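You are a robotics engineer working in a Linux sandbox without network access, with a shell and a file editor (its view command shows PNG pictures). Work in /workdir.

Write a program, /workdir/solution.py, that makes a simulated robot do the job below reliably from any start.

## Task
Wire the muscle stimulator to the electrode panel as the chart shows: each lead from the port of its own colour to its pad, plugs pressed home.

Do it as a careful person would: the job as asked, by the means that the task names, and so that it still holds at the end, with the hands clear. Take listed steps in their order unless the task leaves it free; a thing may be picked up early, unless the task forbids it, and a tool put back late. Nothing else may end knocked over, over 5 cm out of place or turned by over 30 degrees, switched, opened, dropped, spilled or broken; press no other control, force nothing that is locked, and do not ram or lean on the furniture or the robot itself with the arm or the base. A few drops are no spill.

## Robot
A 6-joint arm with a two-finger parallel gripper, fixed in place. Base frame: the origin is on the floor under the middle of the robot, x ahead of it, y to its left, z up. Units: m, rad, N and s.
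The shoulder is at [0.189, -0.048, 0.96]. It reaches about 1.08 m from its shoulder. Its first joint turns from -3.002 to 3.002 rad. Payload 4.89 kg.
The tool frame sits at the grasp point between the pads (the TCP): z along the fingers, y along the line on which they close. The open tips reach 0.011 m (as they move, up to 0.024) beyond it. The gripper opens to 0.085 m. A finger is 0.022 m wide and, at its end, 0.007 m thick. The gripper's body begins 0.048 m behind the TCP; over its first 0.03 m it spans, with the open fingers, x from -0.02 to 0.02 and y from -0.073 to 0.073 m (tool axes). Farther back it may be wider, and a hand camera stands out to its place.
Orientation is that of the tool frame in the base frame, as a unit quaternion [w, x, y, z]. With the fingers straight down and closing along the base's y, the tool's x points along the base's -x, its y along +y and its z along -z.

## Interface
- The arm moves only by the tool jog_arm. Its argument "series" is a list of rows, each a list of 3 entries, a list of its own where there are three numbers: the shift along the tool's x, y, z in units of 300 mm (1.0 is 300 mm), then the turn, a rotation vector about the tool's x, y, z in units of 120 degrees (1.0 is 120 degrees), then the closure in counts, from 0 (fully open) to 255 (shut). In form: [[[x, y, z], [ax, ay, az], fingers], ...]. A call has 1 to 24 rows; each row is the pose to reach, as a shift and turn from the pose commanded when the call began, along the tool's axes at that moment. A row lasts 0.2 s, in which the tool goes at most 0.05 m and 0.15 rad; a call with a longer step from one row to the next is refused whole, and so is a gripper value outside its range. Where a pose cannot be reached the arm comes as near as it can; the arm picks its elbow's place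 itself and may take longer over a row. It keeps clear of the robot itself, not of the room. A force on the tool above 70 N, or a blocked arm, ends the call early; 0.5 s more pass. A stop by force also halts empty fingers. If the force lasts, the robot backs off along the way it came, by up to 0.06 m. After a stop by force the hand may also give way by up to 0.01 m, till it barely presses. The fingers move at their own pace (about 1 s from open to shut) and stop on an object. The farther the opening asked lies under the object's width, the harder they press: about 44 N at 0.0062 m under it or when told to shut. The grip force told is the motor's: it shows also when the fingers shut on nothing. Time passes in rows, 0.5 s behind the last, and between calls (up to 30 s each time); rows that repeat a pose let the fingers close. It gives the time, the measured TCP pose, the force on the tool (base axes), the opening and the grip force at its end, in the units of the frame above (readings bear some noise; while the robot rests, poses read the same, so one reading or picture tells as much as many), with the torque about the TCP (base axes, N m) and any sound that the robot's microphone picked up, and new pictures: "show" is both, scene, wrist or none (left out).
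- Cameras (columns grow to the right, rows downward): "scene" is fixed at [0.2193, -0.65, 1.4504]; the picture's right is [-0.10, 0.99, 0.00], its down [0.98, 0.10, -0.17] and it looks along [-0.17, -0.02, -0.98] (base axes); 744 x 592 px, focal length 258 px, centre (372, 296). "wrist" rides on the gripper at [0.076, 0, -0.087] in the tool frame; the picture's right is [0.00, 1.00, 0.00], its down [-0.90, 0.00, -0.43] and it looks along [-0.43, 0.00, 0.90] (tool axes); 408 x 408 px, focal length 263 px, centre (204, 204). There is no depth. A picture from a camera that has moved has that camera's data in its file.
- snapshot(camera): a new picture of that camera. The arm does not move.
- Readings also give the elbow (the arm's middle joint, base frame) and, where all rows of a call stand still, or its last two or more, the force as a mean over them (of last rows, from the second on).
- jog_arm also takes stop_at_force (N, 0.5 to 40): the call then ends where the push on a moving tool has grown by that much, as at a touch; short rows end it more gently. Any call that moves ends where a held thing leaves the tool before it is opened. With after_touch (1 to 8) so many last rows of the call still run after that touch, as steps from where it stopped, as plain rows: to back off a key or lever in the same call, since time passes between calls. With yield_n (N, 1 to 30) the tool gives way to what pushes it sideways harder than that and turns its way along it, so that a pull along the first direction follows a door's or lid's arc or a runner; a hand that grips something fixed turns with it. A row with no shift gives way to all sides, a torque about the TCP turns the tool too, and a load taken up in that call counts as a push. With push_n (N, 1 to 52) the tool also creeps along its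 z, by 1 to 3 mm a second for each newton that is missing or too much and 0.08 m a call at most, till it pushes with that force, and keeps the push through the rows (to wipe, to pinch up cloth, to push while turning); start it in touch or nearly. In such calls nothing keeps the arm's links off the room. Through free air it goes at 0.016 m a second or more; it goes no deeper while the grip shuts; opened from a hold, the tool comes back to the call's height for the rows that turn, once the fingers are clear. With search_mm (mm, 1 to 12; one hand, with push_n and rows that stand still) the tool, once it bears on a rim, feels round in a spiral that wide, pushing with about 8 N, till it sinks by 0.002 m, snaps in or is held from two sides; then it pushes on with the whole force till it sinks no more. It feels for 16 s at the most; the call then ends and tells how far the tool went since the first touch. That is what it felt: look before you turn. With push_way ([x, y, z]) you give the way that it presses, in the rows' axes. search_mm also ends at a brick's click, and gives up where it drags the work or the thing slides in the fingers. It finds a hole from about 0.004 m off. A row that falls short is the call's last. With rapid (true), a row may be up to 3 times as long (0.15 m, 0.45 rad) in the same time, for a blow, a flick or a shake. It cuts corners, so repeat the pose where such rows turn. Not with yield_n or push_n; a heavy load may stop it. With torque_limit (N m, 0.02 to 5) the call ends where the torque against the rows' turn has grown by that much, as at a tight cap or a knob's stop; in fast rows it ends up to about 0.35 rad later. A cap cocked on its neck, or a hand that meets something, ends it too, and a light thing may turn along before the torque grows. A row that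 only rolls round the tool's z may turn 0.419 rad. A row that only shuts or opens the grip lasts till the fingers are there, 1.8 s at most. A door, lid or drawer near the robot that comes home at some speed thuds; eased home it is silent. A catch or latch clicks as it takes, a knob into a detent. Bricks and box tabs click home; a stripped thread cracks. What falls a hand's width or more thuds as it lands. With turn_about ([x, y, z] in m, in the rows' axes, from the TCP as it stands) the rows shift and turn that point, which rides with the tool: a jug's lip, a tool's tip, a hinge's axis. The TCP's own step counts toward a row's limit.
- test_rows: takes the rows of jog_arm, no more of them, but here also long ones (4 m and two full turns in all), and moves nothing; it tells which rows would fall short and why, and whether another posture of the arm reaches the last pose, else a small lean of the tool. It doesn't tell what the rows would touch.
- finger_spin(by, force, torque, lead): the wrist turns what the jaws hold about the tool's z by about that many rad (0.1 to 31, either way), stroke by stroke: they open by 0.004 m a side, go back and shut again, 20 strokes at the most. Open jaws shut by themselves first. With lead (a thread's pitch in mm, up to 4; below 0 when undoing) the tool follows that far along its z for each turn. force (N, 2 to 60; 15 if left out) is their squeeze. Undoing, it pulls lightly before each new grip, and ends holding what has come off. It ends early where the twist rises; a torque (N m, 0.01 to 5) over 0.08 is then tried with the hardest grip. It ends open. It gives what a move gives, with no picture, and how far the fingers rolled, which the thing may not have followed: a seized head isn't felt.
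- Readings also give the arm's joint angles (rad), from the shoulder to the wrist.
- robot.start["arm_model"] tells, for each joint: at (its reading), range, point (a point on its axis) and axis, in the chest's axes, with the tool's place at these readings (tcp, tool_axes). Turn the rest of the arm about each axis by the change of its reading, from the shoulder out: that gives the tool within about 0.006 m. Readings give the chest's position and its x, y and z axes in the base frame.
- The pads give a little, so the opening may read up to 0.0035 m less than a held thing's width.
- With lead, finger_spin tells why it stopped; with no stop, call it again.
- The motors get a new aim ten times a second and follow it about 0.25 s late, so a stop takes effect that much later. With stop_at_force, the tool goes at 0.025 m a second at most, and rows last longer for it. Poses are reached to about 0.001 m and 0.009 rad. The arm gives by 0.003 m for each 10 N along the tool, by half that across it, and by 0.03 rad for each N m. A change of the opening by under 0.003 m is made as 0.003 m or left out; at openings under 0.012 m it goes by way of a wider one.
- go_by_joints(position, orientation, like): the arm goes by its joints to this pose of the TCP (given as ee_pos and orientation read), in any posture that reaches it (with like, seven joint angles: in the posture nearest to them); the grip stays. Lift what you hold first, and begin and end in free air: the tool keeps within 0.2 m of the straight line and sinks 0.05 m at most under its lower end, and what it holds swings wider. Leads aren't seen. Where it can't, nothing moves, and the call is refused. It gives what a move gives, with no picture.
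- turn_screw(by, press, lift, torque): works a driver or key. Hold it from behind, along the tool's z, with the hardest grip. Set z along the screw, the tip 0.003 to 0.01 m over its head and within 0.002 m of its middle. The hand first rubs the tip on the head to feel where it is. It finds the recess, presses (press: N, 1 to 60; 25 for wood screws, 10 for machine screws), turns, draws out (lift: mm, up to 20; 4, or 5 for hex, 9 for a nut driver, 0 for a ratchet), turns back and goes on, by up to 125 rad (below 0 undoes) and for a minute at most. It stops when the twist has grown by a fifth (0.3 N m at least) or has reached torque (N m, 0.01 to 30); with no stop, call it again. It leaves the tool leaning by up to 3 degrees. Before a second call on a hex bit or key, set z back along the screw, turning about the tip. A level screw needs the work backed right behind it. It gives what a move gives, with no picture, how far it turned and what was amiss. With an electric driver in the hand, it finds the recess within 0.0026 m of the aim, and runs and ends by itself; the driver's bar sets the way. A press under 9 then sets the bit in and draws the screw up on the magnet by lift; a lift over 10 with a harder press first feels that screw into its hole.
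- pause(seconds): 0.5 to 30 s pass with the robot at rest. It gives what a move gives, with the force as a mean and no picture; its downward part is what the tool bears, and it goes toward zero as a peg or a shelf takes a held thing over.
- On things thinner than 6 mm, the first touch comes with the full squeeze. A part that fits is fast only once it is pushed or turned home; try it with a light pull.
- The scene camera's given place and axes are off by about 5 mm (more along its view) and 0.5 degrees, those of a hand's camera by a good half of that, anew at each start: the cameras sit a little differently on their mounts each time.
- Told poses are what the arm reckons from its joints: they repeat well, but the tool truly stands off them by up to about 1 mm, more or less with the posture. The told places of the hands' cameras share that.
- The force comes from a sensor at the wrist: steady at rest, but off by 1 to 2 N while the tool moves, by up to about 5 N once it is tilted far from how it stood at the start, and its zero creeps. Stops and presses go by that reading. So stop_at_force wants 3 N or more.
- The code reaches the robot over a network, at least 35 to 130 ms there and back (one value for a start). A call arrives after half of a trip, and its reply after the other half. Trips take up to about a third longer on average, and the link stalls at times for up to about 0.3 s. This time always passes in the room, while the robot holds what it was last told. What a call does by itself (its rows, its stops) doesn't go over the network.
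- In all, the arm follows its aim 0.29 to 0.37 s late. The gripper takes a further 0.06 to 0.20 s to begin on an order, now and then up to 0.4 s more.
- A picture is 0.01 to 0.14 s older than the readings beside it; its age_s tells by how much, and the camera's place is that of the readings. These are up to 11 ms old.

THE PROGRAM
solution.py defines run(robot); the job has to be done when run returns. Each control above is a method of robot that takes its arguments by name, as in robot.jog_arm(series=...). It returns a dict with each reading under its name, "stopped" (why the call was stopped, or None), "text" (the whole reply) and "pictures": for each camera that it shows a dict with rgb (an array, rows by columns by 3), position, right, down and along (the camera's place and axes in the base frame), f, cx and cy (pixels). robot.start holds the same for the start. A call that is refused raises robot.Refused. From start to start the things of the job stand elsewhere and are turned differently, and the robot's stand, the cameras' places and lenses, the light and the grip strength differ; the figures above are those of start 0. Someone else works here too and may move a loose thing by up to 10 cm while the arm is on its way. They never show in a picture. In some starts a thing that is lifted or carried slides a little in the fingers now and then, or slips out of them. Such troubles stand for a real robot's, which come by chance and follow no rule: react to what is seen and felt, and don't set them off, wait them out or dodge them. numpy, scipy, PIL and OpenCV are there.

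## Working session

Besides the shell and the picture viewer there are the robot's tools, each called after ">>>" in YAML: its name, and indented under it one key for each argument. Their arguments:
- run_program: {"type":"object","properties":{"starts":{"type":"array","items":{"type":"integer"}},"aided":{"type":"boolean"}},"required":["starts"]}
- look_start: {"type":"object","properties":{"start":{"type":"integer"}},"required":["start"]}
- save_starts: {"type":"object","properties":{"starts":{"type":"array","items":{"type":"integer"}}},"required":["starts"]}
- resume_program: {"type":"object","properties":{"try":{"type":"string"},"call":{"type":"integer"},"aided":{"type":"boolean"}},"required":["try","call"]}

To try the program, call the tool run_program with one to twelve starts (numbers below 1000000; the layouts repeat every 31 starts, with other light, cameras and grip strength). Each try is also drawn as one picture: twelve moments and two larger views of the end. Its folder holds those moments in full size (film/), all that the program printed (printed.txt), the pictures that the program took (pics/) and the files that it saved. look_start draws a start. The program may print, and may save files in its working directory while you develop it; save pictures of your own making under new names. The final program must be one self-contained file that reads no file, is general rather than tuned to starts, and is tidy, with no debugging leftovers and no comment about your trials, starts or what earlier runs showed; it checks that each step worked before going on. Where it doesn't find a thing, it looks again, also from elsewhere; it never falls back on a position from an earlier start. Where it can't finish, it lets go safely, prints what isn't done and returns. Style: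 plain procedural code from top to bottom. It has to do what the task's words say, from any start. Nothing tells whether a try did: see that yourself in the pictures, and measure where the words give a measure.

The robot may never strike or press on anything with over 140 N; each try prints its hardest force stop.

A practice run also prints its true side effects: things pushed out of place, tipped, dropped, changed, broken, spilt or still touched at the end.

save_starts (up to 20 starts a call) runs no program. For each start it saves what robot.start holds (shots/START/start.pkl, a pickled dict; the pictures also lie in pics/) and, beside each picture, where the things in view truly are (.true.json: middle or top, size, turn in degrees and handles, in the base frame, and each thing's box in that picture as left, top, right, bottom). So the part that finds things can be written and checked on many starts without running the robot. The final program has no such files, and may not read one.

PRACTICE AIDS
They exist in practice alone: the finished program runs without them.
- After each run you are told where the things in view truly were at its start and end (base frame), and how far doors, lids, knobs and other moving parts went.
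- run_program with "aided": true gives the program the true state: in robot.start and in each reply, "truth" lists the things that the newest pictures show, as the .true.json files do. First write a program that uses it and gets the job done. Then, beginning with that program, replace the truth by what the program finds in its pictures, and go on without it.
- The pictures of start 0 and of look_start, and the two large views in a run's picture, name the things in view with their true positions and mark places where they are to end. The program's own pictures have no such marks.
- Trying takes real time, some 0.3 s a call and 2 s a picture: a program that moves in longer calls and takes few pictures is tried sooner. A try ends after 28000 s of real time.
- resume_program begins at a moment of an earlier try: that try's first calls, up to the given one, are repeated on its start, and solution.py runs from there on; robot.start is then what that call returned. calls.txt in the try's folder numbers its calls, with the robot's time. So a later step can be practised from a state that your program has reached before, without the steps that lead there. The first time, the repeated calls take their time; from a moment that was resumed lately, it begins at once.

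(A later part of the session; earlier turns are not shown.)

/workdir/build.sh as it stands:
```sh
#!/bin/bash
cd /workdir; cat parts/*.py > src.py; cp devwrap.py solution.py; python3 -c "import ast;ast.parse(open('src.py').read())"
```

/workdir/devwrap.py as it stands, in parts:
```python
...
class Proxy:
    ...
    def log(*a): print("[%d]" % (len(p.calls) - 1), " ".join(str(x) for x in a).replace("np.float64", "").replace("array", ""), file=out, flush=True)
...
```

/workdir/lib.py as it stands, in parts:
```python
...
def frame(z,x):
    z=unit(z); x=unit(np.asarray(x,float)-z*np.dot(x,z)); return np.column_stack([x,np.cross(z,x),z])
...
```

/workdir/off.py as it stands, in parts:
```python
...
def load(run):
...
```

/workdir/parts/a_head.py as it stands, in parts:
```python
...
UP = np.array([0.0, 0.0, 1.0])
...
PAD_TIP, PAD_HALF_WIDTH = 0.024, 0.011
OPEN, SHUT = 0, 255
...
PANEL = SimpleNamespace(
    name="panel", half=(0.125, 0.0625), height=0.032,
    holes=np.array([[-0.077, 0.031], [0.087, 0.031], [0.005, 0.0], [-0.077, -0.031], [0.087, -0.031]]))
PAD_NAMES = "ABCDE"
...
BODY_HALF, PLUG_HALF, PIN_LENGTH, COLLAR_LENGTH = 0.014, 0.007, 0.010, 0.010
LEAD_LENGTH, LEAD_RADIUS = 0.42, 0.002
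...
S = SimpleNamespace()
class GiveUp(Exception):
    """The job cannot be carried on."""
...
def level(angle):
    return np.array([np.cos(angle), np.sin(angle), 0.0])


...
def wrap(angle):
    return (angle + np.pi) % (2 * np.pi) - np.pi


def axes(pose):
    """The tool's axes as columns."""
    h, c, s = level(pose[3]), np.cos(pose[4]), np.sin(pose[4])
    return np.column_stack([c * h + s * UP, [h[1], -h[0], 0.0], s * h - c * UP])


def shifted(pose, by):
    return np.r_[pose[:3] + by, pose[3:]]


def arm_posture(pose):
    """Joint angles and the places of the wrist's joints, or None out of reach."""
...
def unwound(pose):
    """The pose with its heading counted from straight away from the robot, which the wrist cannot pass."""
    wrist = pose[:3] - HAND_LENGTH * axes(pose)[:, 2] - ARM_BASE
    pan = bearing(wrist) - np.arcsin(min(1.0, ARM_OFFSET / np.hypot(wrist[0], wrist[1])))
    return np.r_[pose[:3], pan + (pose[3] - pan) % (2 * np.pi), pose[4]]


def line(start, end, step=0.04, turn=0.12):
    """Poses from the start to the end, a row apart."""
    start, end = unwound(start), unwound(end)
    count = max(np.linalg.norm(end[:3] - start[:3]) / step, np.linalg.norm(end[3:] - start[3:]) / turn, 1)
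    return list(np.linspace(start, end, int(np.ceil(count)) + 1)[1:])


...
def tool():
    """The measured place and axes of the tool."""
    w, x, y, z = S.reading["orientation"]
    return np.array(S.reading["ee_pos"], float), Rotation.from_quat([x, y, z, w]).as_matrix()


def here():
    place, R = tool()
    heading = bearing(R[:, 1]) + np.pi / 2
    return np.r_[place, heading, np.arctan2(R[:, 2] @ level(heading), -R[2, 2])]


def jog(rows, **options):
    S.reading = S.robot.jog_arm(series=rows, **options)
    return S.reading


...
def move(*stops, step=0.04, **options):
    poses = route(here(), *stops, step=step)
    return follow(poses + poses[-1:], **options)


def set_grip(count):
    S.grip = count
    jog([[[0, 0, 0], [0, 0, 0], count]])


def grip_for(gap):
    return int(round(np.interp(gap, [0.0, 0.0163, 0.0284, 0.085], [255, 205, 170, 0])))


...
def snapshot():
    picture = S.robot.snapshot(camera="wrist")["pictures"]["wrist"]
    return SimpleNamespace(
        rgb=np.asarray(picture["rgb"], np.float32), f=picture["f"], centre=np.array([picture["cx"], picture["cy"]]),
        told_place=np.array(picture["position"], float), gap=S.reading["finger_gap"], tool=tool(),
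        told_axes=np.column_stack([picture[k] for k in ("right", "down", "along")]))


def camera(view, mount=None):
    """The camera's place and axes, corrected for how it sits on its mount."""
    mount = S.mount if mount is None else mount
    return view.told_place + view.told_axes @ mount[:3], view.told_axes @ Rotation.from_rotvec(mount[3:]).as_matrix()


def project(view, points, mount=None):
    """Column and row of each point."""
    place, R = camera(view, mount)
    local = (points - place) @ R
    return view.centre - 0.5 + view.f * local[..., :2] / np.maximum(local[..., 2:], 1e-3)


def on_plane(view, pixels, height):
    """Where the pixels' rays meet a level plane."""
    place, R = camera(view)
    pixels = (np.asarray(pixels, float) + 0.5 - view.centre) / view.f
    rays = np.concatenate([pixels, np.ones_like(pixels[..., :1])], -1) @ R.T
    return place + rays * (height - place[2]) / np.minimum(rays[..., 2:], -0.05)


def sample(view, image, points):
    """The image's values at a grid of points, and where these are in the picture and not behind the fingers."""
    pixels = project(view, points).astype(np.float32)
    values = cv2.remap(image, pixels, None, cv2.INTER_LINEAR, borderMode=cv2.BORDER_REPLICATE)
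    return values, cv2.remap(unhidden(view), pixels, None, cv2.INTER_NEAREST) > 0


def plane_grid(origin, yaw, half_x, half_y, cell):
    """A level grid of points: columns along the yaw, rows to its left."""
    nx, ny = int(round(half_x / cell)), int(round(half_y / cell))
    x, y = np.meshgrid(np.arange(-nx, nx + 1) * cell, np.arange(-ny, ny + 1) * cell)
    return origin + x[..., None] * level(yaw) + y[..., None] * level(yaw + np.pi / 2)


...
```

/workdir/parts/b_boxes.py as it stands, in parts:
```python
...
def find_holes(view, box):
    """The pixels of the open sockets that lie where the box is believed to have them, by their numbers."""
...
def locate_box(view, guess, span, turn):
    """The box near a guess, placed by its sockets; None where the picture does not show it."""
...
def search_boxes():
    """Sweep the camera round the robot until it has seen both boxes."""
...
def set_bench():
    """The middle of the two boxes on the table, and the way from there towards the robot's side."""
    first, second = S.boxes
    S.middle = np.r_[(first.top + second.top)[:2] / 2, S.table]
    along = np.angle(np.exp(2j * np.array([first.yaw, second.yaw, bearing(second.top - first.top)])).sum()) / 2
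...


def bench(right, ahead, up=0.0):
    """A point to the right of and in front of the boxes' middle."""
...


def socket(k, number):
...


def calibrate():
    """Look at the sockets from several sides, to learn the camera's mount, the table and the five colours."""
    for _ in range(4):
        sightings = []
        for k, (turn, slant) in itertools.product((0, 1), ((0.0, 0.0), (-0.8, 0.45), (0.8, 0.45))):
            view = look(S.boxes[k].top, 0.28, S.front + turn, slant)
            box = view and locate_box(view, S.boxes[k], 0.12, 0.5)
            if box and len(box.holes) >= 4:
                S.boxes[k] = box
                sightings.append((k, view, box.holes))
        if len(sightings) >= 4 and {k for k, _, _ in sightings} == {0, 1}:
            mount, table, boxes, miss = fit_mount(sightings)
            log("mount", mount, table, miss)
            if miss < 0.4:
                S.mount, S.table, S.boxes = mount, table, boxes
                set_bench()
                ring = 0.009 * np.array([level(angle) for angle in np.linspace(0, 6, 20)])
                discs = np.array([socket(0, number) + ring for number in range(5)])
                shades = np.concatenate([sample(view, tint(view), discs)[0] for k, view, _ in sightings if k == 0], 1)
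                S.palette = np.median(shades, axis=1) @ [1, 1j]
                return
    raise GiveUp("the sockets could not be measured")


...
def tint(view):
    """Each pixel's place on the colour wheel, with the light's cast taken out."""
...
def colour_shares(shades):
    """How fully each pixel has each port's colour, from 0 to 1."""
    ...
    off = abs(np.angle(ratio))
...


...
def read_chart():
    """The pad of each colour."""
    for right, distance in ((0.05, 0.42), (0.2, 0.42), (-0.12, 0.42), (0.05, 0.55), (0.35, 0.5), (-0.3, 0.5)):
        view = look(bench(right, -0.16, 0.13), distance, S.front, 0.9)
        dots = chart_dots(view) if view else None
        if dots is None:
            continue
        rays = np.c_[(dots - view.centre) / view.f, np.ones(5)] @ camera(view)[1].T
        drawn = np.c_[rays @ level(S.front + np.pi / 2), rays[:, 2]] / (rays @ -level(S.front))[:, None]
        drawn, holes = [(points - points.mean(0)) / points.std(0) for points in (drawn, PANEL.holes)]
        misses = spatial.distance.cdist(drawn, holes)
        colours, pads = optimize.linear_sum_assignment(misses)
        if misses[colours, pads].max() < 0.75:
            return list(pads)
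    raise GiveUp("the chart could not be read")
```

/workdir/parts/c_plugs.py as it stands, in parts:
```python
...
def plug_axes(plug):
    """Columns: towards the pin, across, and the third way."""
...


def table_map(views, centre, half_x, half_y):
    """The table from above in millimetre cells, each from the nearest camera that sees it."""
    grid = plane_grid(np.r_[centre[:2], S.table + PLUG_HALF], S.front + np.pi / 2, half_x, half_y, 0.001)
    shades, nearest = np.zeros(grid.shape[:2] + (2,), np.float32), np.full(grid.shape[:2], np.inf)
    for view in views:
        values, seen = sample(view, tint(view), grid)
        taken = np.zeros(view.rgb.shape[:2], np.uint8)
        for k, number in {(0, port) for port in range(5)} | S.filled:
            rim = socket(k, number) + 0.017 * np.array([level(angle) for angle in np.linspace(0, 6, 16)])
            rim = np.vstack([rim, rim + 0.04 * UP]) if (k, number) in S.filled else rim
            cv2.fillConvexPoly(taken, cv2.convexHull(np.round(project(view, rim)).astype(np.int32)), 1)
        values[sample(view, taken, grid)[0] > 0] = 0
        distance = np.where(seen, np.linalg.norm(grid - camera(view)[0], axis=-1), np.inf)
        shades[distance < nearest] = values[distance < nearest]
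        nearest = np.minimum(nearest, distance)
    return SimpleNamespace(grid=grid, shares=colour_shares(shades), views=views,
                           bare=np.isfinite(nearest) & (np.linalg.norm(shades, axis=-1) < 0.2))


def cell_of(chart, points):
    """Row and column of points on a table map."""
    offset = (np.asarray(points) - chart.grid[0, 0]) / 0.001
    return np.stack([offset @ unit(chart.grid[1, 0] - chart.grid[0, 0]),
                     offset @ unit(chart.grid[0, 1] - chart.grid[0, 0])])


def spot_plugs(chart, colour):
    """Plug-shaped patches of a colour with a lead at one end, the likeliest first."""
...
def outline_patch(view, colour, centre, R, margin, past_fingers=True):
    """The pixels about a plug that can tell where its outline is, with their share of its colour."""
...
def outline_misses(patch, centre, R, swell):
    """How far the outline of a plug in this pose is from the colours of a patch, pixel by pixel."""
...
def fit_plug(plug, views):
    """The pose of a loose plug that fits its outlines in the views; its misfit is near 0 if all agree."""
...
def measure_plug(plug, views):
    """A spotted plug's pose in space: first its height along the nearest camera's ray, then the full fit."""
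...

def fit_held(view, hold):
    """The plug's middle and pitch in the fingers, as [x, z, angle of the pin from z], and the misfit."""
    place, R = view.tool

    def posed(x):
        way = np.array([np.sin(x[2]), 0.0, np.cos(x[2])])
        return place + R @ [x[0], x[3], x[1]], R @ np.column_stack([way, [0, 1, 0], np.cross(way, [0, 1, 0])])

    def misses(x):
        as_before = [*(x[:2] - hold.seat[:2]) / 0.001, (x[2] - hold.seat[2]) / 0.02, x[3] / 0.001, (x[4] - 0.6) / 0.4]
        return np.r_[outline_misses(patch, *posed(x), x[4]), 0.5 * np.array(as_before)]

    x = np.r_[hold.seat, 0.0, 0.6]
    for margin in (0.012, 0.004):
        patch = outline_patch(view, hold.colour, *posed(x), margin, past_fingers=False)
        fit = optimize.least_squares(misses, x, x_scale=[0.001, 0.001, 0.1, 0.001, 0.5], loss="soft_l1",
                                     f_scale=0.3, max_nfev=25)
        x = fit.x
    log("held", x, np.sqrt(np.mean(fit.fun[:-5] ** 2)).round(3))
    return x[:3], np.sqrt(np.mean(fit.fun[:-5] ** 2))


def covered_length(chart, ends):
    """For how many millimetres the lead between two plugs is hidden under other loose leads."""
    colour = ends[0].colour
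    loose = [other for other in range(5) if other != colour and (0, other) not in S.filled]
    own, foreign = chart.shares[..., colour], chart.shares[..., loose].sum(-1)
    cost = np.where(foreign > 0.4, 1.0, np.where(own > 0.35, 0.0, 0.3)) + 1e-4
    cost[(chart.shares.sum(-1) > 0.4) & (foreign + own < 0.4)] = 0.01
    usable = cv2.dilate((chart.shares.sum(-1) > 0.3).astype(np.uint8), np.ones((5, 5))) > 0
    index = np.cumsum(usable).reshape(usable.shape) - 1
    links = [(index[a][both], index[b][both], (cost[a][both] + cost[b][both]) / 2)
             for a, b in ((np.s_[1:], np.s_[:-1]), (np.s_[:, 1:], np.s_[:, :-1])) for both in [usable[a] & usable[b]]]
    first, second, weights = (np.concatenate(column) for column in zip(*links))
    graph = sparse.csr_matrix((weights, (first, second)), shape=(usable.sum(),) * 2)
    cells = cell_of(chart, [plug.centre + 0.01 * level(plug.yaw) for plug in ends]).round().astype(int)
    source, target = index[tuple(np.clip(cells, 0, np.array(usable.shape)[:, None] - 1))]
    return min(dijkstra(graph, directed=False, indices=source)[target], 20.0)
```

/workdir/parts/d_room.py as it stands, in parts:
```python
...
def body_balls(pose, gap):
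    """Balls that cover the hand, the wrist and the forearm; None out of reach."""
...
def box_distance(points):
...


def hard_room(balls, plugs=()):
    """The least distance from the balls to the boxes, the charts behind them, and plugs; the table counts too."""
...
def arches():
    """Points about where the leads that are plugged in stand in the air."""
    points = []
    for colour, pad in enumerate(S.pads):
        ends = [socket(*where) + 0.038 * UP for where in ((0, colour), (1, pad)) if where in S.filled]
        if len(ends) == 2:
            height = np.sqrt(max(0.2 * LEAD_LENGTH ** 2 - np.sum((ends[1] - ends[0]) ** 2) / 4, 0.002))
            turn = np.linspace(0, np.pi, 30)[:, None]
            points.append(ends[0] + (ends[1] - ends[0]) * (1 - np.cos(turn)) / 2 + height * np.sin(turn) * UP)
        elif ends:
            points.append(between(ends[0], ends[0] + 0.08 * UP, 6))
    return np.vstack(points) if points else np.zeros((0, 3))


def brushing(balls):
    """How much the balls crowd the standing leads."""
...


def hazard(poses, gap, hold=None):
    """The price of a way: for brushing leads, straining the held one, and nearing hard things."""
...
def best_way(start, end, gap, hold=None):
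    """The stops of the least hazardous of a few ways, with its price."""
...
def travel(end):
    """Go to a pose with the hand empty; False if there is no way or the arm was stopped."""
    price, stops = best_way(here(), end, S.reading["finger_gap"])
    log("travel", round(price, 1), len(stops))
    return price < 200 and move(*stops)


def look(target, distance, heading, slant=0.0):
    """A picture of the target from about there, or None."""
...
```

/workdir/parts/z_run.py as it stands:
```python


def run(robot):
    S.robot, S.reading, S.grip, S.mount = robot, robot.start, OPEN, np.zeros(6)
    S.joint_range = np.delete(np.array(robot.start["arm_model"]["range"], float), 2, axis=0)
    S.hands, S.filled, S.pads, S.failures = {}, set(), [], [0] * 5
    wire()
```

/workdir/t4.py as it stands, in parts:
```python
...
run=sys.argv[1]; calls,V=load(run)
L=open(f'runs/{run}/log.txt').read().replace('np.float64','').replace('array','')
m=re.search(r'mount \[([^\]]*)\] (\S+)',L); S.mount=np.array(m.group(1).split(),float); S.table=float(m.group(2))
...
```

View /workdir/v/a.png

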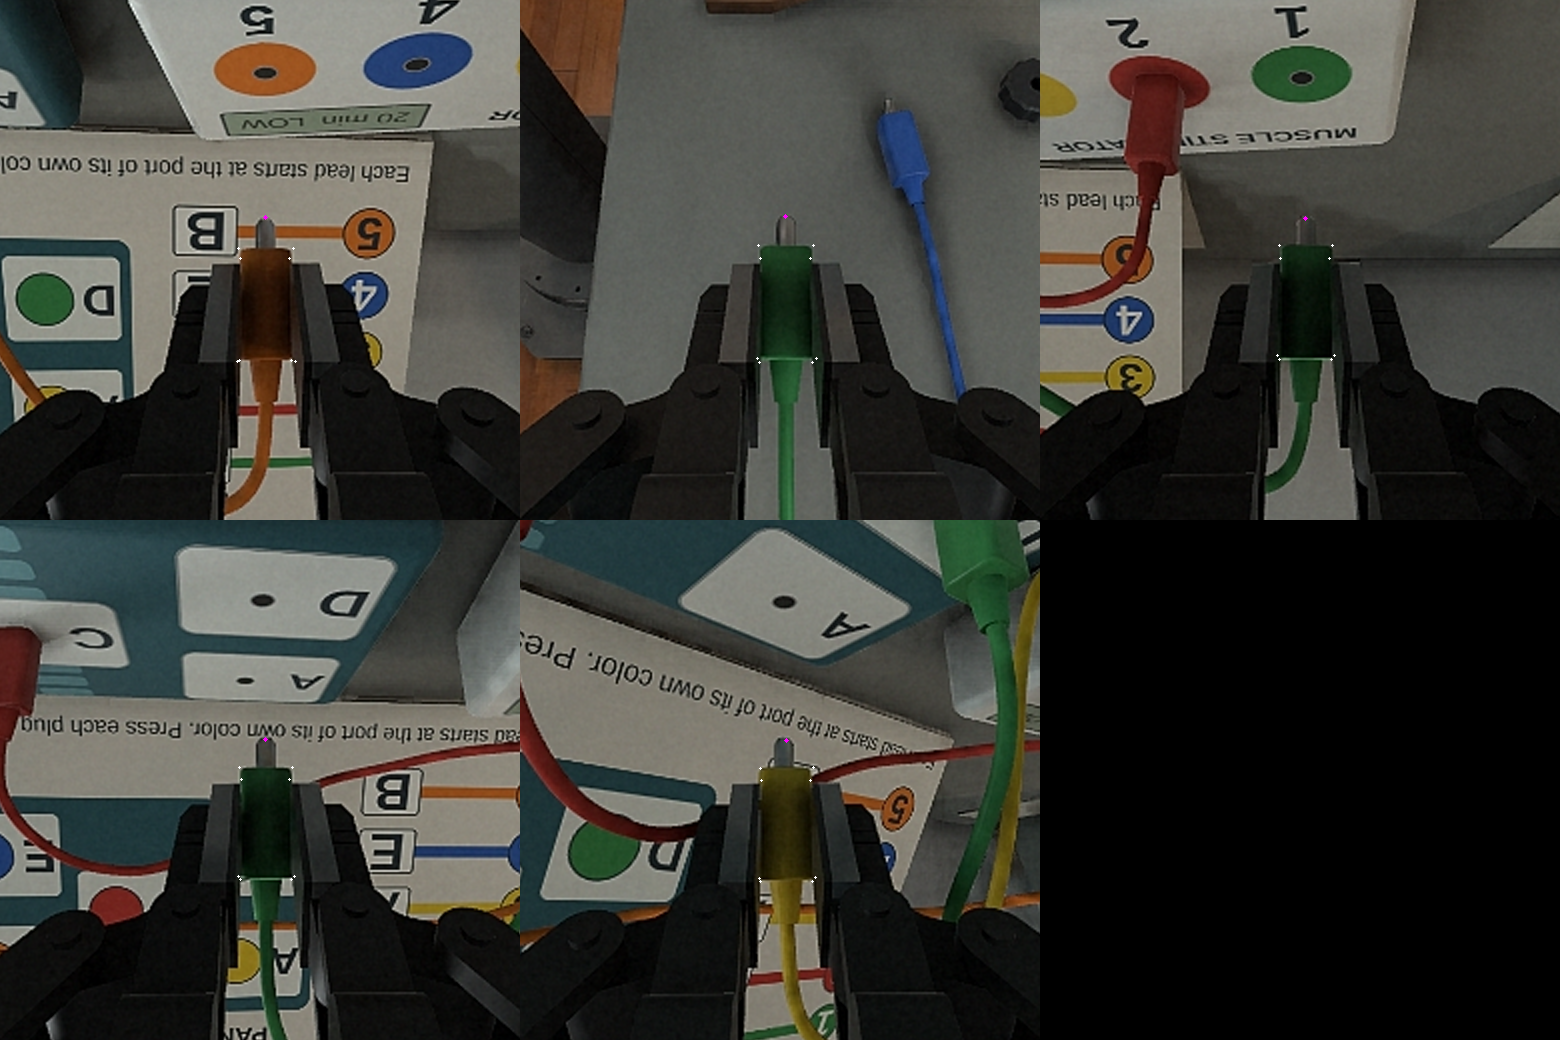

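```bash
cd /workdir && python3 - <<'E'
p='parts/c_plugs.py'; s=open(p).read()
a=s.index("def table_map"); b=s.index("def cell_of")
s=s[:a]+'''def table_map(views, centre, half_x, half_y):
    """The loose colours on the table from above in millimetre cells, each from the nearest camera that sees it."""
    grid = plane_grid(np.r_[centre[:2], S.table + PLUG_HALF], S.front + np.pi / 2, half_x, half_y, 0.001)
    shares, nearest = np.zeros(grid.shape[:2] + (5,), np.float32), np.full(grid.shape[:2], np.inf)
    bare = np.zeros(grid.shape[:2], bool)
    for view in views:
        shades, seen = sample(view, tint(view), grid)
        distance = np.where(seen, np.linalg.norm(grid - camera(view)[0], axis=-1), np.inf)
        nearer = distance < nearest
        shares[nearer], bare[nearer] = colour_shares(shades[nearer]), np.linalg.norm(shades[nearer], axis=-1) < 0.2
        nearest = np.minimum(nearest, distance)
        for colour in range(5):
            fixed = np.zeros(view.rgb.shape[:2], np.uint8)
            rims = [socket(0, colour) + circle(0.017)]
            rims += [socket(*where) + np.vstack([circle(0.011), circle(0.011) + 0.04 * UP])
                     for where in sockets_of(colour) if where in S.filled]
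            for rim in rims:
                cv2.fillConvexPoly(fixed, cv2.convexHull(np.round(project(view, rim)).astype(np.int32)), 1)
            shares[nearer & (sample(view, fixed, grid)[0] > 0), colour] = 0
    return SimpleNamespace(grid=grid, shares=shares, bare=bare, views=views)


'''+s[b:]
a=s.index("def fit_held"); b=s.index("def covered_length")
s=s[:a]+'''def slide_along(view, colour, centre, R):
    """How far along its axis a plug stands from where it is believed to be, and the misfit there."""
    patch = outline_patch(view, colour, centre, R, 0.012, past_fingers=False)
    slides = np.arange(-0.012, 0.0121, 0.0005)
    misses = [np.mean(outline_misses(patch, centre + slide * R[:, 0], R, 0.3) ** 2) for slide in slides]
    return slides[np.argmin(misses)], np.sqrt(min(misses))


def follow_lead(chart, plug):
    """Points along the lead that leaves a plug, each with the bearing back towards the plug."""
    share = cv2.GaussianBlur(chart.shares[..., plug.colour], (0, 0), 1.2)
    point, way, spots = plug.centre - (BODY_HALF + COLLAR_LENGTH) * level(plug.yaw), plug.yaw, []
    view = min(chart.views, key=lambda view: np.linalg.norm(camera(view)[0] - point))
    for _ in range(12):
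        ways = way + np.linspace(-0.5, 0.5, 21)
        steps = point - np.multiply.outer([0.006, 0.012], [level(way) for way in ways])
        found = ndimage.map_coordinates(share, cell_of(chart, steps), order=1).mean(0)
        if found.max() < 0.25:
            break
        way, point = ways[found.argmax()], steps[1, found.argmax()]
        spots.append((on_plane(view, project(view, np.r_[point[:2], chart.grid[0, 0, 2]]), S.table + LEAD_RADIUS), way))
    return spots


'''+s[b:]
s=s.replace("loose = [other for other in range(5) if other != colour and (0, other) not in S.filled]","loose = [other for other in range(5) if other != colour and len(free_sockets(other)) == 2]")
open(p,'w').write(s)

p='parts/a_head.py'; s=open(p).read()
s=s.replace('''def axes(pose):''','''def circle(radius):
    return radius * np.array([level(angle) for angle in np.linspace(0, 2 * np.pi, 20, endpoint=False)])


def axes(pose):''')
open(p,'w').write(s)

p='parts/b_boxes.py'; s=open(p).read()
s=s.replace('''                ring = 0.009 * np.array([level(angle) for angle in np.linspace(0, 6, 20)])
                discs = np.array([socket(0, number) + ring for number in range(5)])
''','''                discs = np.array([socket(0, number) + circle(0.009) for number in range(5)])
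''')
s=s.replace('''def calibrate():''','''def sockets_of(colour):
    """A lead's port and pad, each as (box, number)."""
    return [(0, colour), (1, S.pads[colour])]


def free_sockets(colour):
    return [where for where in sockets_of(colour) if where not in S.filled]


def calibrate():''')
s=s.replace("return list(pads)","return pads.tolist()")
open(p,'w').write(s)

p='parts/d_room.py'; s=open(p).read()
s=s.replace('''    for colour, pad in enumerate(S.pads):
        ends = [socket(*where) + 0.038 * UP for where in ((0, colour), (1, pad)) if where in S.filled]''','''    for colour in range(len(S.pads)):
        ends = [socket(*where) + 0.038 * UP for where in sockets_of(colour) if where in S.filled]''')
s=s.replace('''    log("travel", round(price, 1), len(stops))
''','''    if price > 1: log("travel", round(price, 1), len(stops))
''')
open(p,'w').write(s)
E
cat > parts/e_work.py <<'E'


# ---------------------------------------------------------------- taking a plug

def survey():
    """Look over the bench: where the boxes stand, and the loose plugs."""
    set_grip(OPEN)
    high = look(bench(0.0, 0.1), 0.52, S.front)
    if high is None:
        raise GiveUp("the arm cannot get over the bench")
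    for k, box in enumerate(S.boxes):
        seen = locate_box(high, box, 0.13, 0.6)
        log("box", k, seen and (round(seen.score, 2), seen.top - box.top, round(wrap(seen.yaw - box.yaw), 3), list(seen.holes)))
        if seen and (np.linalg.norm(seen.top - box.top) > 0.004 or abs(wrap(seen.yaw - box.yaw)) > 0.05):
            log("BOX MOVED")
            S.boxes[k] = seen
    begun = [colour for colour in range(5) if len(free_sockets(colour)) == 1 and not S.failures[colour]]
    wanted = begun or [colour for colour in range(5) if free_sockets(colour)]
    chart = table_map([high], bench(0.0, 0.16), 0.46, 0.27)
    spotted = [plug.centre for colour in wanted for plug in spot_plugs(chart, colour)[:len(free_sockets(colour))]]
    aheads = [(centre - S.middle) @ level(S.front) for centre in spotted] or [0.18]
    targets = [bench(right, np.clip((min(aheads) + max(aheads)) / 2, 0.15, 0.3)) for right in (0.2, 0.0, -0.2)]
    if begun and spotted:
        targets = [spotted[0]]
    views = [high] + [look(target, 0.33, S.front) for target in targets]
    chart = table_map([view for view in views if view], bench(0.0, 0.16), 0.46, 0.27)
    chart.plugs = []
    for colour in (colour for colour in range(5) if free_sockets(colour)):
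        plugs = [measure_plug(plug, chart.views) for plug in spot_plugs(chart, colour)[:4]]
        for plug in plugs:
            log("plug", plug and (colour, plug.centre, round(plug.yaw, 2), round(plug.rise, 2), round(plug.roll, 2), round(plug.misfit, 2)))
        plugs = sorted((plug for plug in plugs if plug and plug.misfit < 0.25), key=lambda plug: plug.misfit)
        chart.plugs += plugs[:len(free_sockets(colour))]
    return chart


def held_point(hold, along):
    """A point on the held plug's axis, in the tool's frame."""
    return hold.middle + along * np.array([np.sin(hold.angle), 0.0, np.cos(hold.angle)])


def corner_pose(corner, heading, lean):
    """The pose whose fingertips have their lowest corner at a point."""
    pose = np.array([0.0, 0.0, 0.0, heading, lean])
    return shifted(pose, corner - axes(pose) @ [-PAD_HALF_WIDTH * np.sign(lean), 0.0, PAD_TIP])


def grasp_pose(plug, grasp):
    """The pose whose fingertips take the plug's body, clear of its front face and of what it lies on."""
    facing = np.sign(np.cos(grasp.skew))
    along = facing * (BODY_HALF - 0.004 - 2 * PAD_HALF_WIDTH * np.cos(grasp.lean))
    corner = plug.centre + along * plug_axes(plug)[:, 0] + (grasp.lift - PLUG_HALF) * UP
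    corner[2] = max(corner[2], S.table + grasp.lift)
    return corner_pose(corner, plug.yaw + grasp.skew, max(0.01, grasp.lean + facing * np.clip(plug.rise, -0.3, 0.15)))


def foreign_gap(chart, colour, point, yaw):
    """How near other loose leads pass by the side of a point on this one."""
    others = [other for other in range(5) if other != colour and len(free_sockets(other)) == 2]
    row, column = cell_of(chart, point).round().astype(int)
    near = np.s_[max(row - 40, 0):max(row + 40, 0), max(column - 40, 0):max(column + 40, 0)]
    cells = chart.grid[near][chart.shares[near][..., others].sum(-1) > 0.5] - point
    return abs(cells[abs(cells @ level(yaw)) < 0.012] @ level(yaw + np.pi / 2)).min(initial=1.0)


def room_at(pose, gap, plugs):
    """The hand's room at a grasp and how it crowds the standing leads; None if the arm cannot come down on it."""
    balls = body_balls(pose, gap)
    if balls is None or any(arm_posture(pose + [0, 0, 0.08, turn, 0]) is None for turn in (-0.03, 0.03)):
        return None
    room = hard_room(balls, [plug for plug in plugs if np.linalg.norm(plug.centre - pose[:3]) < 0.15])
    return 1500 * max(0.0, 0.004 - room) + 0.3 * brushing(balls) if room > 0.0008 else None


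def plan_grasp(chart, plug, leans=(0.785, 0.7, 0.61), skews=(0.0, 0.1, -0.1, 0.18, -0.18)):
    """The best way to take a plug with the hand leaning back; None if the fingers find no room."""
    others = [other for other in chart.plugs
              if other.colour != plug.colour or np.linalg.norm(other.centre - plug.centre) > 0.008]
    beside = foreign_gap(chart, plug.colour, plug.centre - 0.005 * level(plug.yaw), plug.yaw)
    grasps = []
    for lean, gap, skew in itertools.product(leans, (0.027, 0.021), skews):
        crowded, askew = beside < gap / 2 + 0.009, abs(np.sin(skew))
        grasp = SimpleNamespace(lean=lean, gap=gap + 0.03 * askew, skew=skew, lift=0.0052 if crowded else 0.0022)
        price = room_at(grasp_pose(plug, grasp), grasp.gap, others)
        if price is not None:
            grasp.price = price + 8 * abs(leans[0] - lean) + 100 * (0.027 - gap) + 15 * askew + 1.5 * crowded
            grasps.append(grasp)
    return min(grasps, key=lambda grasp: grasp.price, default=None)


def sight_again(plug, view):
    """The plug as a new picture shows it, or None if it no longer lies there."""
    near = table_map([view], on_plane(view, project(view, plug.centre), S.table + PLUG_HALF), 0.05, 0.05)
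    for spotted in spot_plugs(near, plug.colour):
        centre = on_plane(view, project(view, spotted.centre), plug.centre[2])
        if np.linalg.norm(centre - plug.centre) < 0.012 and abs(wrap(spotted.yaw - plug.yaw)) < 0.4:
            return SimpleNamespace(colour=plug.colour, centre=centre, yaw=spotted.yaw, rise=plug.rise, roll=plug.roll)
    return None


def holding():
    return abs(S.reading["finger_gap"] - 2 * PLUG_HALF) < 0.0022


def rise_clear():
    move(shifted(here(), 0.08 * UP))


def make_hold(colour, centre, way):
    """How a plug with this middle and this way of its pin sits in the fingers as they stand."""
    place, R = tool()
    anchors = [where for where in sockets_of(colour) if where in S.filled]
    return SimpleNamespace(colour=colour, middle=(centre - place) @ R * [1, 0, 1], taken_at=here(),
                           angle=np.arctan2(way @ R[:, 0], way @ R[:, 2]), anchor=anchors[0] if anchors else None)


def take(chart, plug, grasp):
    """Take a plug off the table; how it sits in the fingers, or None."""
    set_grip(grip_for(grasp.gap))
    if not travel(shifted(grasp_pose(plug, grasp), 0.08 * UP)):
        return None
    views = sorted(chart.views, key=lambda view: np.linalg.norm(camera(view)[0] - plug.centre))[:1]
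    for start, end in ((0.045, 0.018), (0.017, 0.0)):
        view = snapshot()
        seen = sight_again(plug, view)
        if seen is None:
            log("PLUG HAS GONE")
            rise_clear()
            return None
        views = [view] + (views if np.linalg.norm(seen.centre - plug.centre) < 0.004 else [])
        plug = fit_plug(seen, views)
        log("refit", plug.centre, round(plug.yaw, 3), round(plug.rise, 2), round(plug.roll, 2), round(plug.misfit, 2), len(views))
        pose = grasp_pose(plug, grasp)
        if arm_posture(pose) is None or not move(shifted(pose, start * UP)):
            rise_clear()
            return None
        move(shifted(pose, end * UP), stop_at_force=6)
        if here()[2] > pose[2] + end + 0.003:
            log("BLOCKED", here() - unwound(pose), S.reading["force"], S.reading["stopped"])
            rise_clear()
            return None
    set_grip(SHUT)
    log("gap", S.reading["finger_gap"], S.reading["grip_force"], S.reading["force"])
    if not holding():
        set_grip(grip_for(grasp.gap))
        rise_clear()
        return None
    hold = make_hold(plug.colour, plug.centre, plug_axes(plug)[:, 0])
    log("seat", hold.middle, round(hold.angle, 3))
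    move(shifted(here(), 0.06 * UP), step=0.025)
    return hold if holding() else None


def set_down(pose, hold=None):
    """Carry what the fingers hold to a pose on the table, and leave it there."""
    if S.reading["finger_gap"] > 0.001:
        stops = best_way(here(), shifted(pose, 0.04 * UP), 2 * PLUG_HALF, hold)[1]
        if move(*stops, shifted(pose, 0.02 * UP), step=0.025):
            move(shifted(pose, 0.002 * UP), stop_at_force=4)
    set_grip(grip_for(0.024))
    rise_clear()


# ---------------------------------------------------------------- freeing a plug that is hemmed in

def pinch_lead(chart, plug):
    """Pinch a plug's lead where the fingers find room and lift it a little; the pose of the pinch, or None."""
    options = []
    for count, (point, way) in enumerate(follow_lead(chart, plug)):
        crowding = 600 * max(0.0, 0.02 - foreign_gap(chart, plug.colour, point, way))
        for skew, flip, lean in itertools.product((0.0, 0.4, -0.4), (0.0, np.pi), (0.0, 0.3, 0.6)):
            pose = corner_pose(np.r_[point[:2], S.table + 0.001], way + skew + flip, lean)
            price = room_at(pose, 0.022, chart.plugs)
            if price is not None:
                options.append((price + crowding + 0.5 * abs(count - 1) + 5 * abs(skew) + 3 * lean, pose))
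    if not options:
        return None
    price, pose = min(options, key=lambda option: option[0])
    log("pinch", round(price, 1), pose)
    set_grip(grip_for(0.02))
    if not travel(shifted(pose, 0.08 * UP)) or sight_again(plug, snapshot()) is None:
        return None
    move(shifted(pose, 0.05 * UP))
    move(shifted(pose, -0.004 * UP), stop_at_force=4)
    if here()[2] < pose[2] + 0.003:
        move(shifted(here(), 0.0012 * UP))
        set_grip(SHUT)
        log("pinched", here() - unwound(pose), S.reading["finger_gap"])
        if 0.0005 < S.reading["finger_gap"] < 0.0065:
            pose = here()
            move(shifted(pose, 0.02 * UP))
            return pose
    set_grip(grip_for(0.02))
    rise_clear()
    return None


def better_place(chart, plug, pose):
    """The pose in which the hand, holding on as at the given pose, lays the plug in the open; None if none."""
    rest = SimpleNamespace(grid=chart.grid, shares=chart.shares, plugs=[p for p in chart.plugs if p is not plug])
    clutter = cv2.blur((~chart.bare & (chart.shares[..., plug.colour] < 0.1)).astype(np.float32), (45, 45))
    along_bench = wrap(2 * (S.front + np.pi / 2 - plug.yaw)) / 2
    anchors = [socket(*where) for where in sockets_of(plug.colour) if where in S.filled]
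    places = []
    for right, ahead, turn in itertools.product(np.arange(-0.06, 0.061, 0.03), np.arange(-0.04, 0.25, 0.02),
                                                (0.0, along_bench / 2, along_bench)):
        centre = np.r_[(plug.centre + bench(right, ahead) - S.middle)[:2], S.table + PLUG_HALF]
        moved = np.linalg.norm(centre - plug.centre)
        if moved > 0.025 and all(np.linalg.norm(centre - anchor) < LEAD_LENGTH - 0.08 for anchor in anchors):
            price = 30 * ndimage.map_coordinates(clutter, cell_of(chart, [centre]), order=0, cval=1.0)[0]
            price += 200 * max(0.0, 0.06 - box_distance(centre)) + 30 * moved + abs(turn)
            places.append((price, centre, turn))
    options = []
    for price, centre, turn in sorted(places, key=lambda place: place[0])[:25]:
        laid = SimpleNamespace(colour=plug.colour, centre=centre, yaw=plug.yaw + turn, rise=0.0, roll=0.0)
        grasp = plan_grasp(rest, laid, skews=(0.0,))
        end = np.r_[centre + Rotation.from_rotvec(turn * UP).apply(pose[:3] - plug.centre), pose[3] + turn, pose[4]]
        end[2] = max(end[2], pose[2] - plug.centre[2] + centre[2], corner_pose(S.middle, 0.0, pose[4])[2])
        room = room_at(end, 0.024, rest.plugs)
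        if grasp and room is not None and abs(unwound(end)[3] - unwound(pose)[3]) < 2:
            options.append((price + grasp.price + room, end))
    return min(options, key=lambda option: option[0])[1] if options else None


def shift_plug(chart, plug):
    """Move a plug that the leaning hand cannot get at to where it can; by its body, or else by its lead."""
    grasp = plan_grasp(chart, plug, (0.01, 0.35, 0.7), (0.0, 0.2, -0.2, np.pi, np.pi + 0.2, np.pi - 0.2))
    log("shift", grasp)
    hold = None
    if grasp and grasp.price < 9 and S.failures[plug.colour] % 3 != 2:
        hold = take(chart, plug, grasp)
        pose = hold.taken_at if hold else None
    else:
        pose = pinch_lead(chart, plug)
    if pose is not None:
        place = better_place(chart, plug, pose)
        log("place", place is not None and place - pose)
        set_down(pose if place is None else place, hold)


# ---------------------------------------------------------------- plugging in

def pin_pose(hold, point, heading):
    """The pose that holds the plug upright with its pin's tip at a point."""
    pose = np.array([0.0, 0.0, 0.0, heading, -hold.angle])
    return shifted(pose, point - axes(pose) @ held_point(hold, BODY_HALF + PIN_LENGTH))


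def plan_approach(hold, where):
    """The side from which to come to a socket, and the stops on the way there."""
    hole = socket(*where)
    options = []
    for turn in np.arange(-1.4, 1.41, 0.2):
        heading = S.front + turn
        hover = pin_pose(hold, hole + 0.045 * UP, heading)
        price = hazard([hover, pin_pose(hold, hole + 0.004 * UP, heading)], 0.022, hold) + 1.5 * abs(turn)
        price += 0.5 * hazard([shifted(hover, out * level(heading)) for out in (0.04, 0.08)], 0.022)
        options.append((price, heading, hover))
    ways = []
    for price, heading, hover in sorted(options, key=lambda option: option[0])[:3]:
        for out in (0.17, 0.11, 0.05):
            stage = shifted(hover, out * level(heading) + 0.01 * UP)
            first, stops = best_way(here(), stage, 2 * PLUG_HALF, hold)
            last = hazard(line(stage, hover), 2 * PLUG_HALF, hold)
            ways.append((2 * price + first + last - (0 if hold.anchor else 40 * out), heading, stops + [hover]))
    return min(ways, key=lambda way: way[0])


def heard_snap():
    return any(word in row for row in S.reading["text"].splitlines() if row.startswith("heard")
               for word in ("snap", "click"))


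def press(force, **options):
    jog([[[0, 0, 0], [0, 0, 0], SHUT]] * 5, push_n=force, push_way=list(tool()[1].T @ -UP), **options)
    return heard_snap()


def standing_out(hold, hole):
    """How far the held plug is from home, by the place of the fingers."""
    place, R = tool()
    return (place + R @ hold.middle - hole)[2] - BODY_HALF


def press_home(hold, hole, heading):
    """Set the pin on the hole and press; True if the plug has snapped in."""
    above = pin_pose(hold, hole + 0.005 * UP, heading)
    if not move(above, above, step=0.02) or not holding():
        return False
    move(shifted(above, -0.014 * UP), stop_at_force=4)
    log("touch", here() - unwound(above), S.reading["force"])
    if not holding() or here()[2] > above[2]:
        return False
    snapped = press(26, search_mm=5)
    log("pushed", here() - unwound(above), round(standing_out(hold, hole), 4), snapped, (S.reading["stopped"] or "")[:40], S.reading["finger_gap"])
    return snapped


def let_go(heading):
    """Open beside the standing plug and draw back from it."""
    set_grip(grip_for(0.023))
    pose = here()
    move(shifted(pose, 0.025 * level(heading) + 0.02 * UP), shifted(pose, 0.1 * level(heading) + 0.04 * UP), step=0.025)


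def plug_in(hold, where):
    """Carry the held plug to its socket and press it home; True if it is in."""
    price, heading, stops = plan_approach(hold, where)
    log("approach", round(price, 1), round(wrap(heading - S.front), 2), len(stops))
    if price > 400:
        return False
    for offset in (0.0, 0.0, 0.005, -0.005):
        if not move(*stops, step=0.025) or not holding():
            log("CARRY STOPPED", S.reading["stopped"], S.reading["finger_gap"])
            return False
        view = snapshot()
        pixel = find_holes(view, S.boxes[where[0]]).get(where[1])
        hole = socket(*where) if pixel is None else on_plane(view, pixel, socket(*where)[2])
        place, R = tool()
        slide, misfit = slide_along(view, hold.colour, place + R @ hold.middle,
                                    R @ Rotation.from_rotvec([0, hold.angle - np.pi / 2, 0]).as_matrix())
        log("hover", pixel is not None and hole - socket(*where), "slide", round(slide, 4), round(misfit, 2), hold.middle)
        if abs(slide) > 0.0015:
            hold.middle = held_point(hold, slide)
        if press_home(hold, hole + offset * level(heading), heading):
            let_go(heading)
            return True
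        if not holding():
            return False
        stops = [shifted(here(), 0.015 * UP), stops[-1]]
    move(*stops, step=0.025)
    return False


def check_plugs():
    """Look at each plug from the front, and strike off those that do not stand in their sockets."""
    set_grip(OPEN)
    upright = Rotation.from_euler("ZY", [S.front, np.pi / 2]).as_matrix()
    for k in (0, 1):
        view = look(S.boxes[k].top, 0.3, S.front, 0.75)
        for colour in range(5):
            where = sockets_of(colour)[k]
            if view and where in S.filled:
                slide, misfit = slide_along(view, colour, socket(*where) + BODY_HALF * UP, upright)
                log("check", where, round(slide, 4), round(misfit, 2))


# ---------------------------------------------------------------- the job

def choose(chart):
    """The next plug, its socket and its grasp: a lead once begun, else one that lies on top, back pads first."""
    options = []
    for colour in range(5):
        sockets = free_sockets(colour)
        plugs = [plug for plug in chart.plugs if plug.colour == colour]
        if not sockets or not plugs:
            continue
        port, pad = (socket(*where) for where in sockets_of(colour))
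        plug = min(plugs, key=lambda plug: plug.centre @ (pad - port))
        price = (pad - S.boxes[1].top) @ (120 * level(S.front) + 6 * level(S.front + np.pi / 2)) + 2 * S.failures[colour]
        if len(sockets) == 1:
            price -= 100
        else:
            hidden = covered_length(chart, plugs) if len(plugs) == 2 else 1.5
            log("lead", colour, "hidden", round(hidden, 2))
            price += 15 * np.clip(hidden - 0.7, 0, 2.5) + 0.1 * hidden
        grasp = plan_grasp(chart, plug)
        log("option", colour, round(price, 1), grasp)
        options.append((price + (min(grasp.price, 3) if grasp else 3), plug, sockets[0], grasp))
    return min(options, key=lambda option: option[0])[1:] if options else None


def wire():
    S.boxes = search_boxes()
    S.table = S.boxes[1].top[2] - PANEL.height
    set_bench()
    calibrate()
    S.pads = read_chart()
    print("chart:", ", ".join(f"port {port + 1} to pad {PAD_NAMES[pad]}" for port, pad in enumerate(S.pads)))
    for _ in range(16):
        if len(S.filled) == 10 or max(S.failures) > 3:
            break
        chart = survey()
        choice = choose(chart)
        if choice is None:
            log("NO CHOICE")
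            break
        plug, where, grasp = choice
        log("CHOICE", plug.colour, where, grasp and (grasp.lean, round(grasp.gap, 3), grasp.skew, grasp.lift, round(grasp.price, 1)))
        if grasp is None or grasp.price > 7:
            shift_plug(chart, plug)
        else:
            hold = take(chart, plug, grasp)
            if hold and plug_in(hold, where):
                S.filled.add(where)
                S.failures[plug.colour] = 0
                continue
            log("FAILED")
            if hold:
                set_down(hold.taken_at, hold)
        S.failures[plug.colour] += 1
    check_plugs()
    log("FILLED", len(S.filled))
E
./build.sh; python3 t2.py 2>&1 | sed 's/np.float64//g' | cut -c1-250 | grep -v -e 'plug (' -e box -e 'lead [1-4]' | tail -12
cat > t5.py <<'E'
from off import *
import re
calls,V=load('009_start0')
S.mount=np.array([-0.0019,-0.0007,-0.0001,-0.0012,0.0015,0.0011]); S.table=.7396
for i,col,m,a in ((40,4,(-.0066,.0271),.7885),(43,4,(-.0066,.0271),.7885),(72,4,(-.006,.0268),.784),(107,1,(-.004,.024),.79),(136,1,(-.0018,.025),.96),(165,0,(-.0041,.0251),.787),(171,0,(-.0041,.0251),.787),(183,0,(-.0041,.0251),.787),(249,0,(-.0057,.0267),.79),(267,0,(-.0057,.0267),.79),(354,2,(-.0045,.024),.78),(372,2,(-.0045,.024),.78)):
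    S.palette=np.array([.4466,.64,.655,.565,.596])*np.exp(1j*np.radians([130.5,2.1,49.4,-136.9,22.9]))
    v=V[i]; place,R=v.tool; mid=np.array([m[0],0,m[1]]); RR=R@Rotation.from_rotvec([0,a-np.pi/2,0]).as_matrix()
    t=min((t for t in v.truth if 'plug' in t['name']),key=lambda t:np.linalg.norm(np.array(t['centre'])-place))
    print(i,np.round(slide_along(v,col,place+R@mid,RR),4),'true',(np.array(t['centre'])-place-R@mid)@RR,t.get('tilt'))
E
python3 t5.py
```

```text
   option 4 -4.0 namespace(lean=0.785, gap=(0.027), skew=0.0, lift=0.0022, price=(0.0))
t 0.262941837310791 4
   mount [-0.0024 -0.0026 -0.0006  0.001   0.0001 -0.0001] 0.7402305670078582 0.05399834516938859
[3, 2, 0, 4, 1] [ 131.0069    1.9636   48.958  -138.3142   23.3531] [0.4435 0.6445 0.6692 0.58   0.6323]
t 3.0875728130340576
[-0.  -0.8  0.6] [-1.4 -0.7  0.5] [-0.5 -1.1  0.7] [ 0.3 -0.5  0.5] [ 1.2 -0.6  1. ] [-1.2 -1.4  0.6] [-1.6 -0.8  0.8] [-0.9 -0.8  0.4] [ 0.6 -1.1  0.5] [-0.4 -1.1  0.4]    lead 0 hidden 20.0
   option 0 43.3 namespace(lean=0.785, gap=(0.027), skew=0.0, lift=0.0022, price=(0.0))
   option 1 -0.0 namespace(lean=0.785, gap=(0.027), skew=0.0, lift=0.0022, price=(0.0))
   option 2 -3.6 namespace(lean=0.785, gap=(0.027), skew=0.0, lift=0.0052, price=(1.5))
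   option 3 41.9 namespace(lean=0.785, gap=(0.027), skew=0.0, lift=0.0022, price=(0.0))
   option 4 -3.9 namespace(lean=0.785, gap=(0.027), skew=0.0, lift=0.0052, price=(1.5))
t 0.27109599113464355 4
40 [0.0005 0.184 ] true [ 0.      0.0001 -0.0007] 90
43 [0.001  0.1928] true [ 0.0009 -0.0008 -0.0004] 1
72 [0.0005 0.1388] true [ 0.0001 -0.0003 -0.0002] 1
107 [0.     0.1396] true [ 0.0002 -0.0006 -0.0001] 1
136 [0.0005 0.1624] true [-0.0002 -0.0003  0.0003] 5
165 [0.0005 0.1389] true [-0.0002 -0.0007  0.    ] 2
171 [-0.001   0.1729] true [-0.0006 -0.0009 -0.0021] 20
183 [-0.002   0.1463] true [-0.0015 -0.0005 -0.0028] 27
249 [0.0005 0.1479] true [ 0.0006 -0.0008  0.0006] 4
267 [-0.002   0.1766] true [-0.0014 -0.0004 -0.0022] 42
354 [0.001  0.1467] true [ 0.0005 -0.0001  0.0005] 3
372 [-0.0015  0.135 ] true [-0.0013  0.0001 -0.0016] 26
```

```bash
cd /workdir && python3 - <<'E'
p='parts/e_work.py'; s=open(p).read()
a=s.index("def standing_out"); b=s.index("def check_plugs")
s=s[:a]+'''def standing_out(hold, hole):
    """How far the held plug is from home, by the place of the fingers."""
    place, R = tool()
    return (place + R @ hold.middle - hole)[2] - BODY_HALF


def let_go(heading):
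    """Open beside the standing plug and draw back from it."""
    set_grip(grip_for(0.023))
    pose = here()
    move(shifted(pose, 0.025 * level(heading) + 0.02 * UP), shifted(pose, 0.1 * level(heading) + 0.04 * UP), step=0.025)


def high_grip(where, heading):
    """The pose that takes a plug standing in its socket by its upper half."""
    hold = SimpleNamespace(middle=np.array([0.0, 0.0, 0.029]), angle=np.pi / 4)
    return pin_pose(hold, socket(*where) - (PIN_LENGTH - 0.002) * UP, heading)


def press_again(where, heading):
    """With the fingers about a plug that stands in its socket: grip it afresh and press harder."""
    set_grip(grip_for(0.025))
    move(high_grip(where, heading), stop_at_force=8)
    set_grip(SHUT)
    log("AGAIN", S.reading["finger_gap"])
    if holding():
        log("again", press(33), here() - unwound(high_grip(where, heading)))


def aim(hold, where):
    """From above a socket, see where it is and whether the plug has slid in the fingers."""
    view = snapshot()
    place, R = tool()
    slide, misfit = slide_along(view, hold.colour, place + R @ hold.middle,
                                R @ Rotation.from_rotvec([0, hold.angle - np.pi / 2, 0]).as_matrix())
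    if abs(slide) > 0.0015:
        hold.middle = held_point(hold, slide)
    pixel = find_holes(view, S.boxes[where[0]]).get(where[1])
    hole = socket(*where) if pixel is None else on_plane(view, pixel, socket(*where)[2])
    log("hover", pixel is not None and hole - socket(*where), "slide", round(slide, 4), round(misfit, 2), hold.middle)
    return hole


def plug_in(hold, where):
    """Carry the held plug to its socket and press it home; True if it is in."""
    price, heading, stops = plan_approach(hold, where)
    log("approach", round(price, 1), round(wrap(heading - S.front), 2), len(stops))
    if price > 400 or not move(*stops, step=0.025) or not holding():
        log("CARRY STOPPED", S.reading["stopped"], S.reading["finger_gap"])
        return False
    hole = aim(hold, where)
    above = pin_pose(hold, hole + 0.005 * UP, heading)
    if move(above, above, step=0.02) and holding():
        move(shifted(above, -0.014 * UP), stop_at_force=4)
        log("touch", here() - unwound(above), S.reading["force"])
        if holding() and here()[2] < above[2]:
            snapped = press(26, search_mm=5)
            log("pushed", here() - unwound(above), round(standing_out(hold, hole), 4), snapped, (S.reading["stopped"] or "")[:40], S.reading["finger_gap"])
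            if snapped or holding() and standing_out(hold, hole) < 0.004:
                if not snapped:
                    press_again(where, heading)
                let_go(heading)
                S.filled[where] = heading
                return True
    move(shifted(here(), 0.015 * UP), stops[-1], step=0.025)
    return False


'''+s[b:]
s=s.replace("                S.filled.add(where)\n","")
open(p,'w').write(s)
p='parts/z_run.py'; s=open(p).read()
s=s.replace("{}, set(), []","{}, {}, []")
open(p,'w').write(s)
E
./build.sh
cat > lg.sh <<'E'
#!/bin/bash
# usage: lg.sh run  (short log)
grep -v -e '] plug ' -e '] option' -e '] lead ' -e '] box [01] ' -e '] refit' -e '] seat' -e '] touch' -e '] scan' /workdir/runs/$1/log.txt | cut -c1-${2:-150}
E
chmod +x lg.sh
```

```text
(no output)
```

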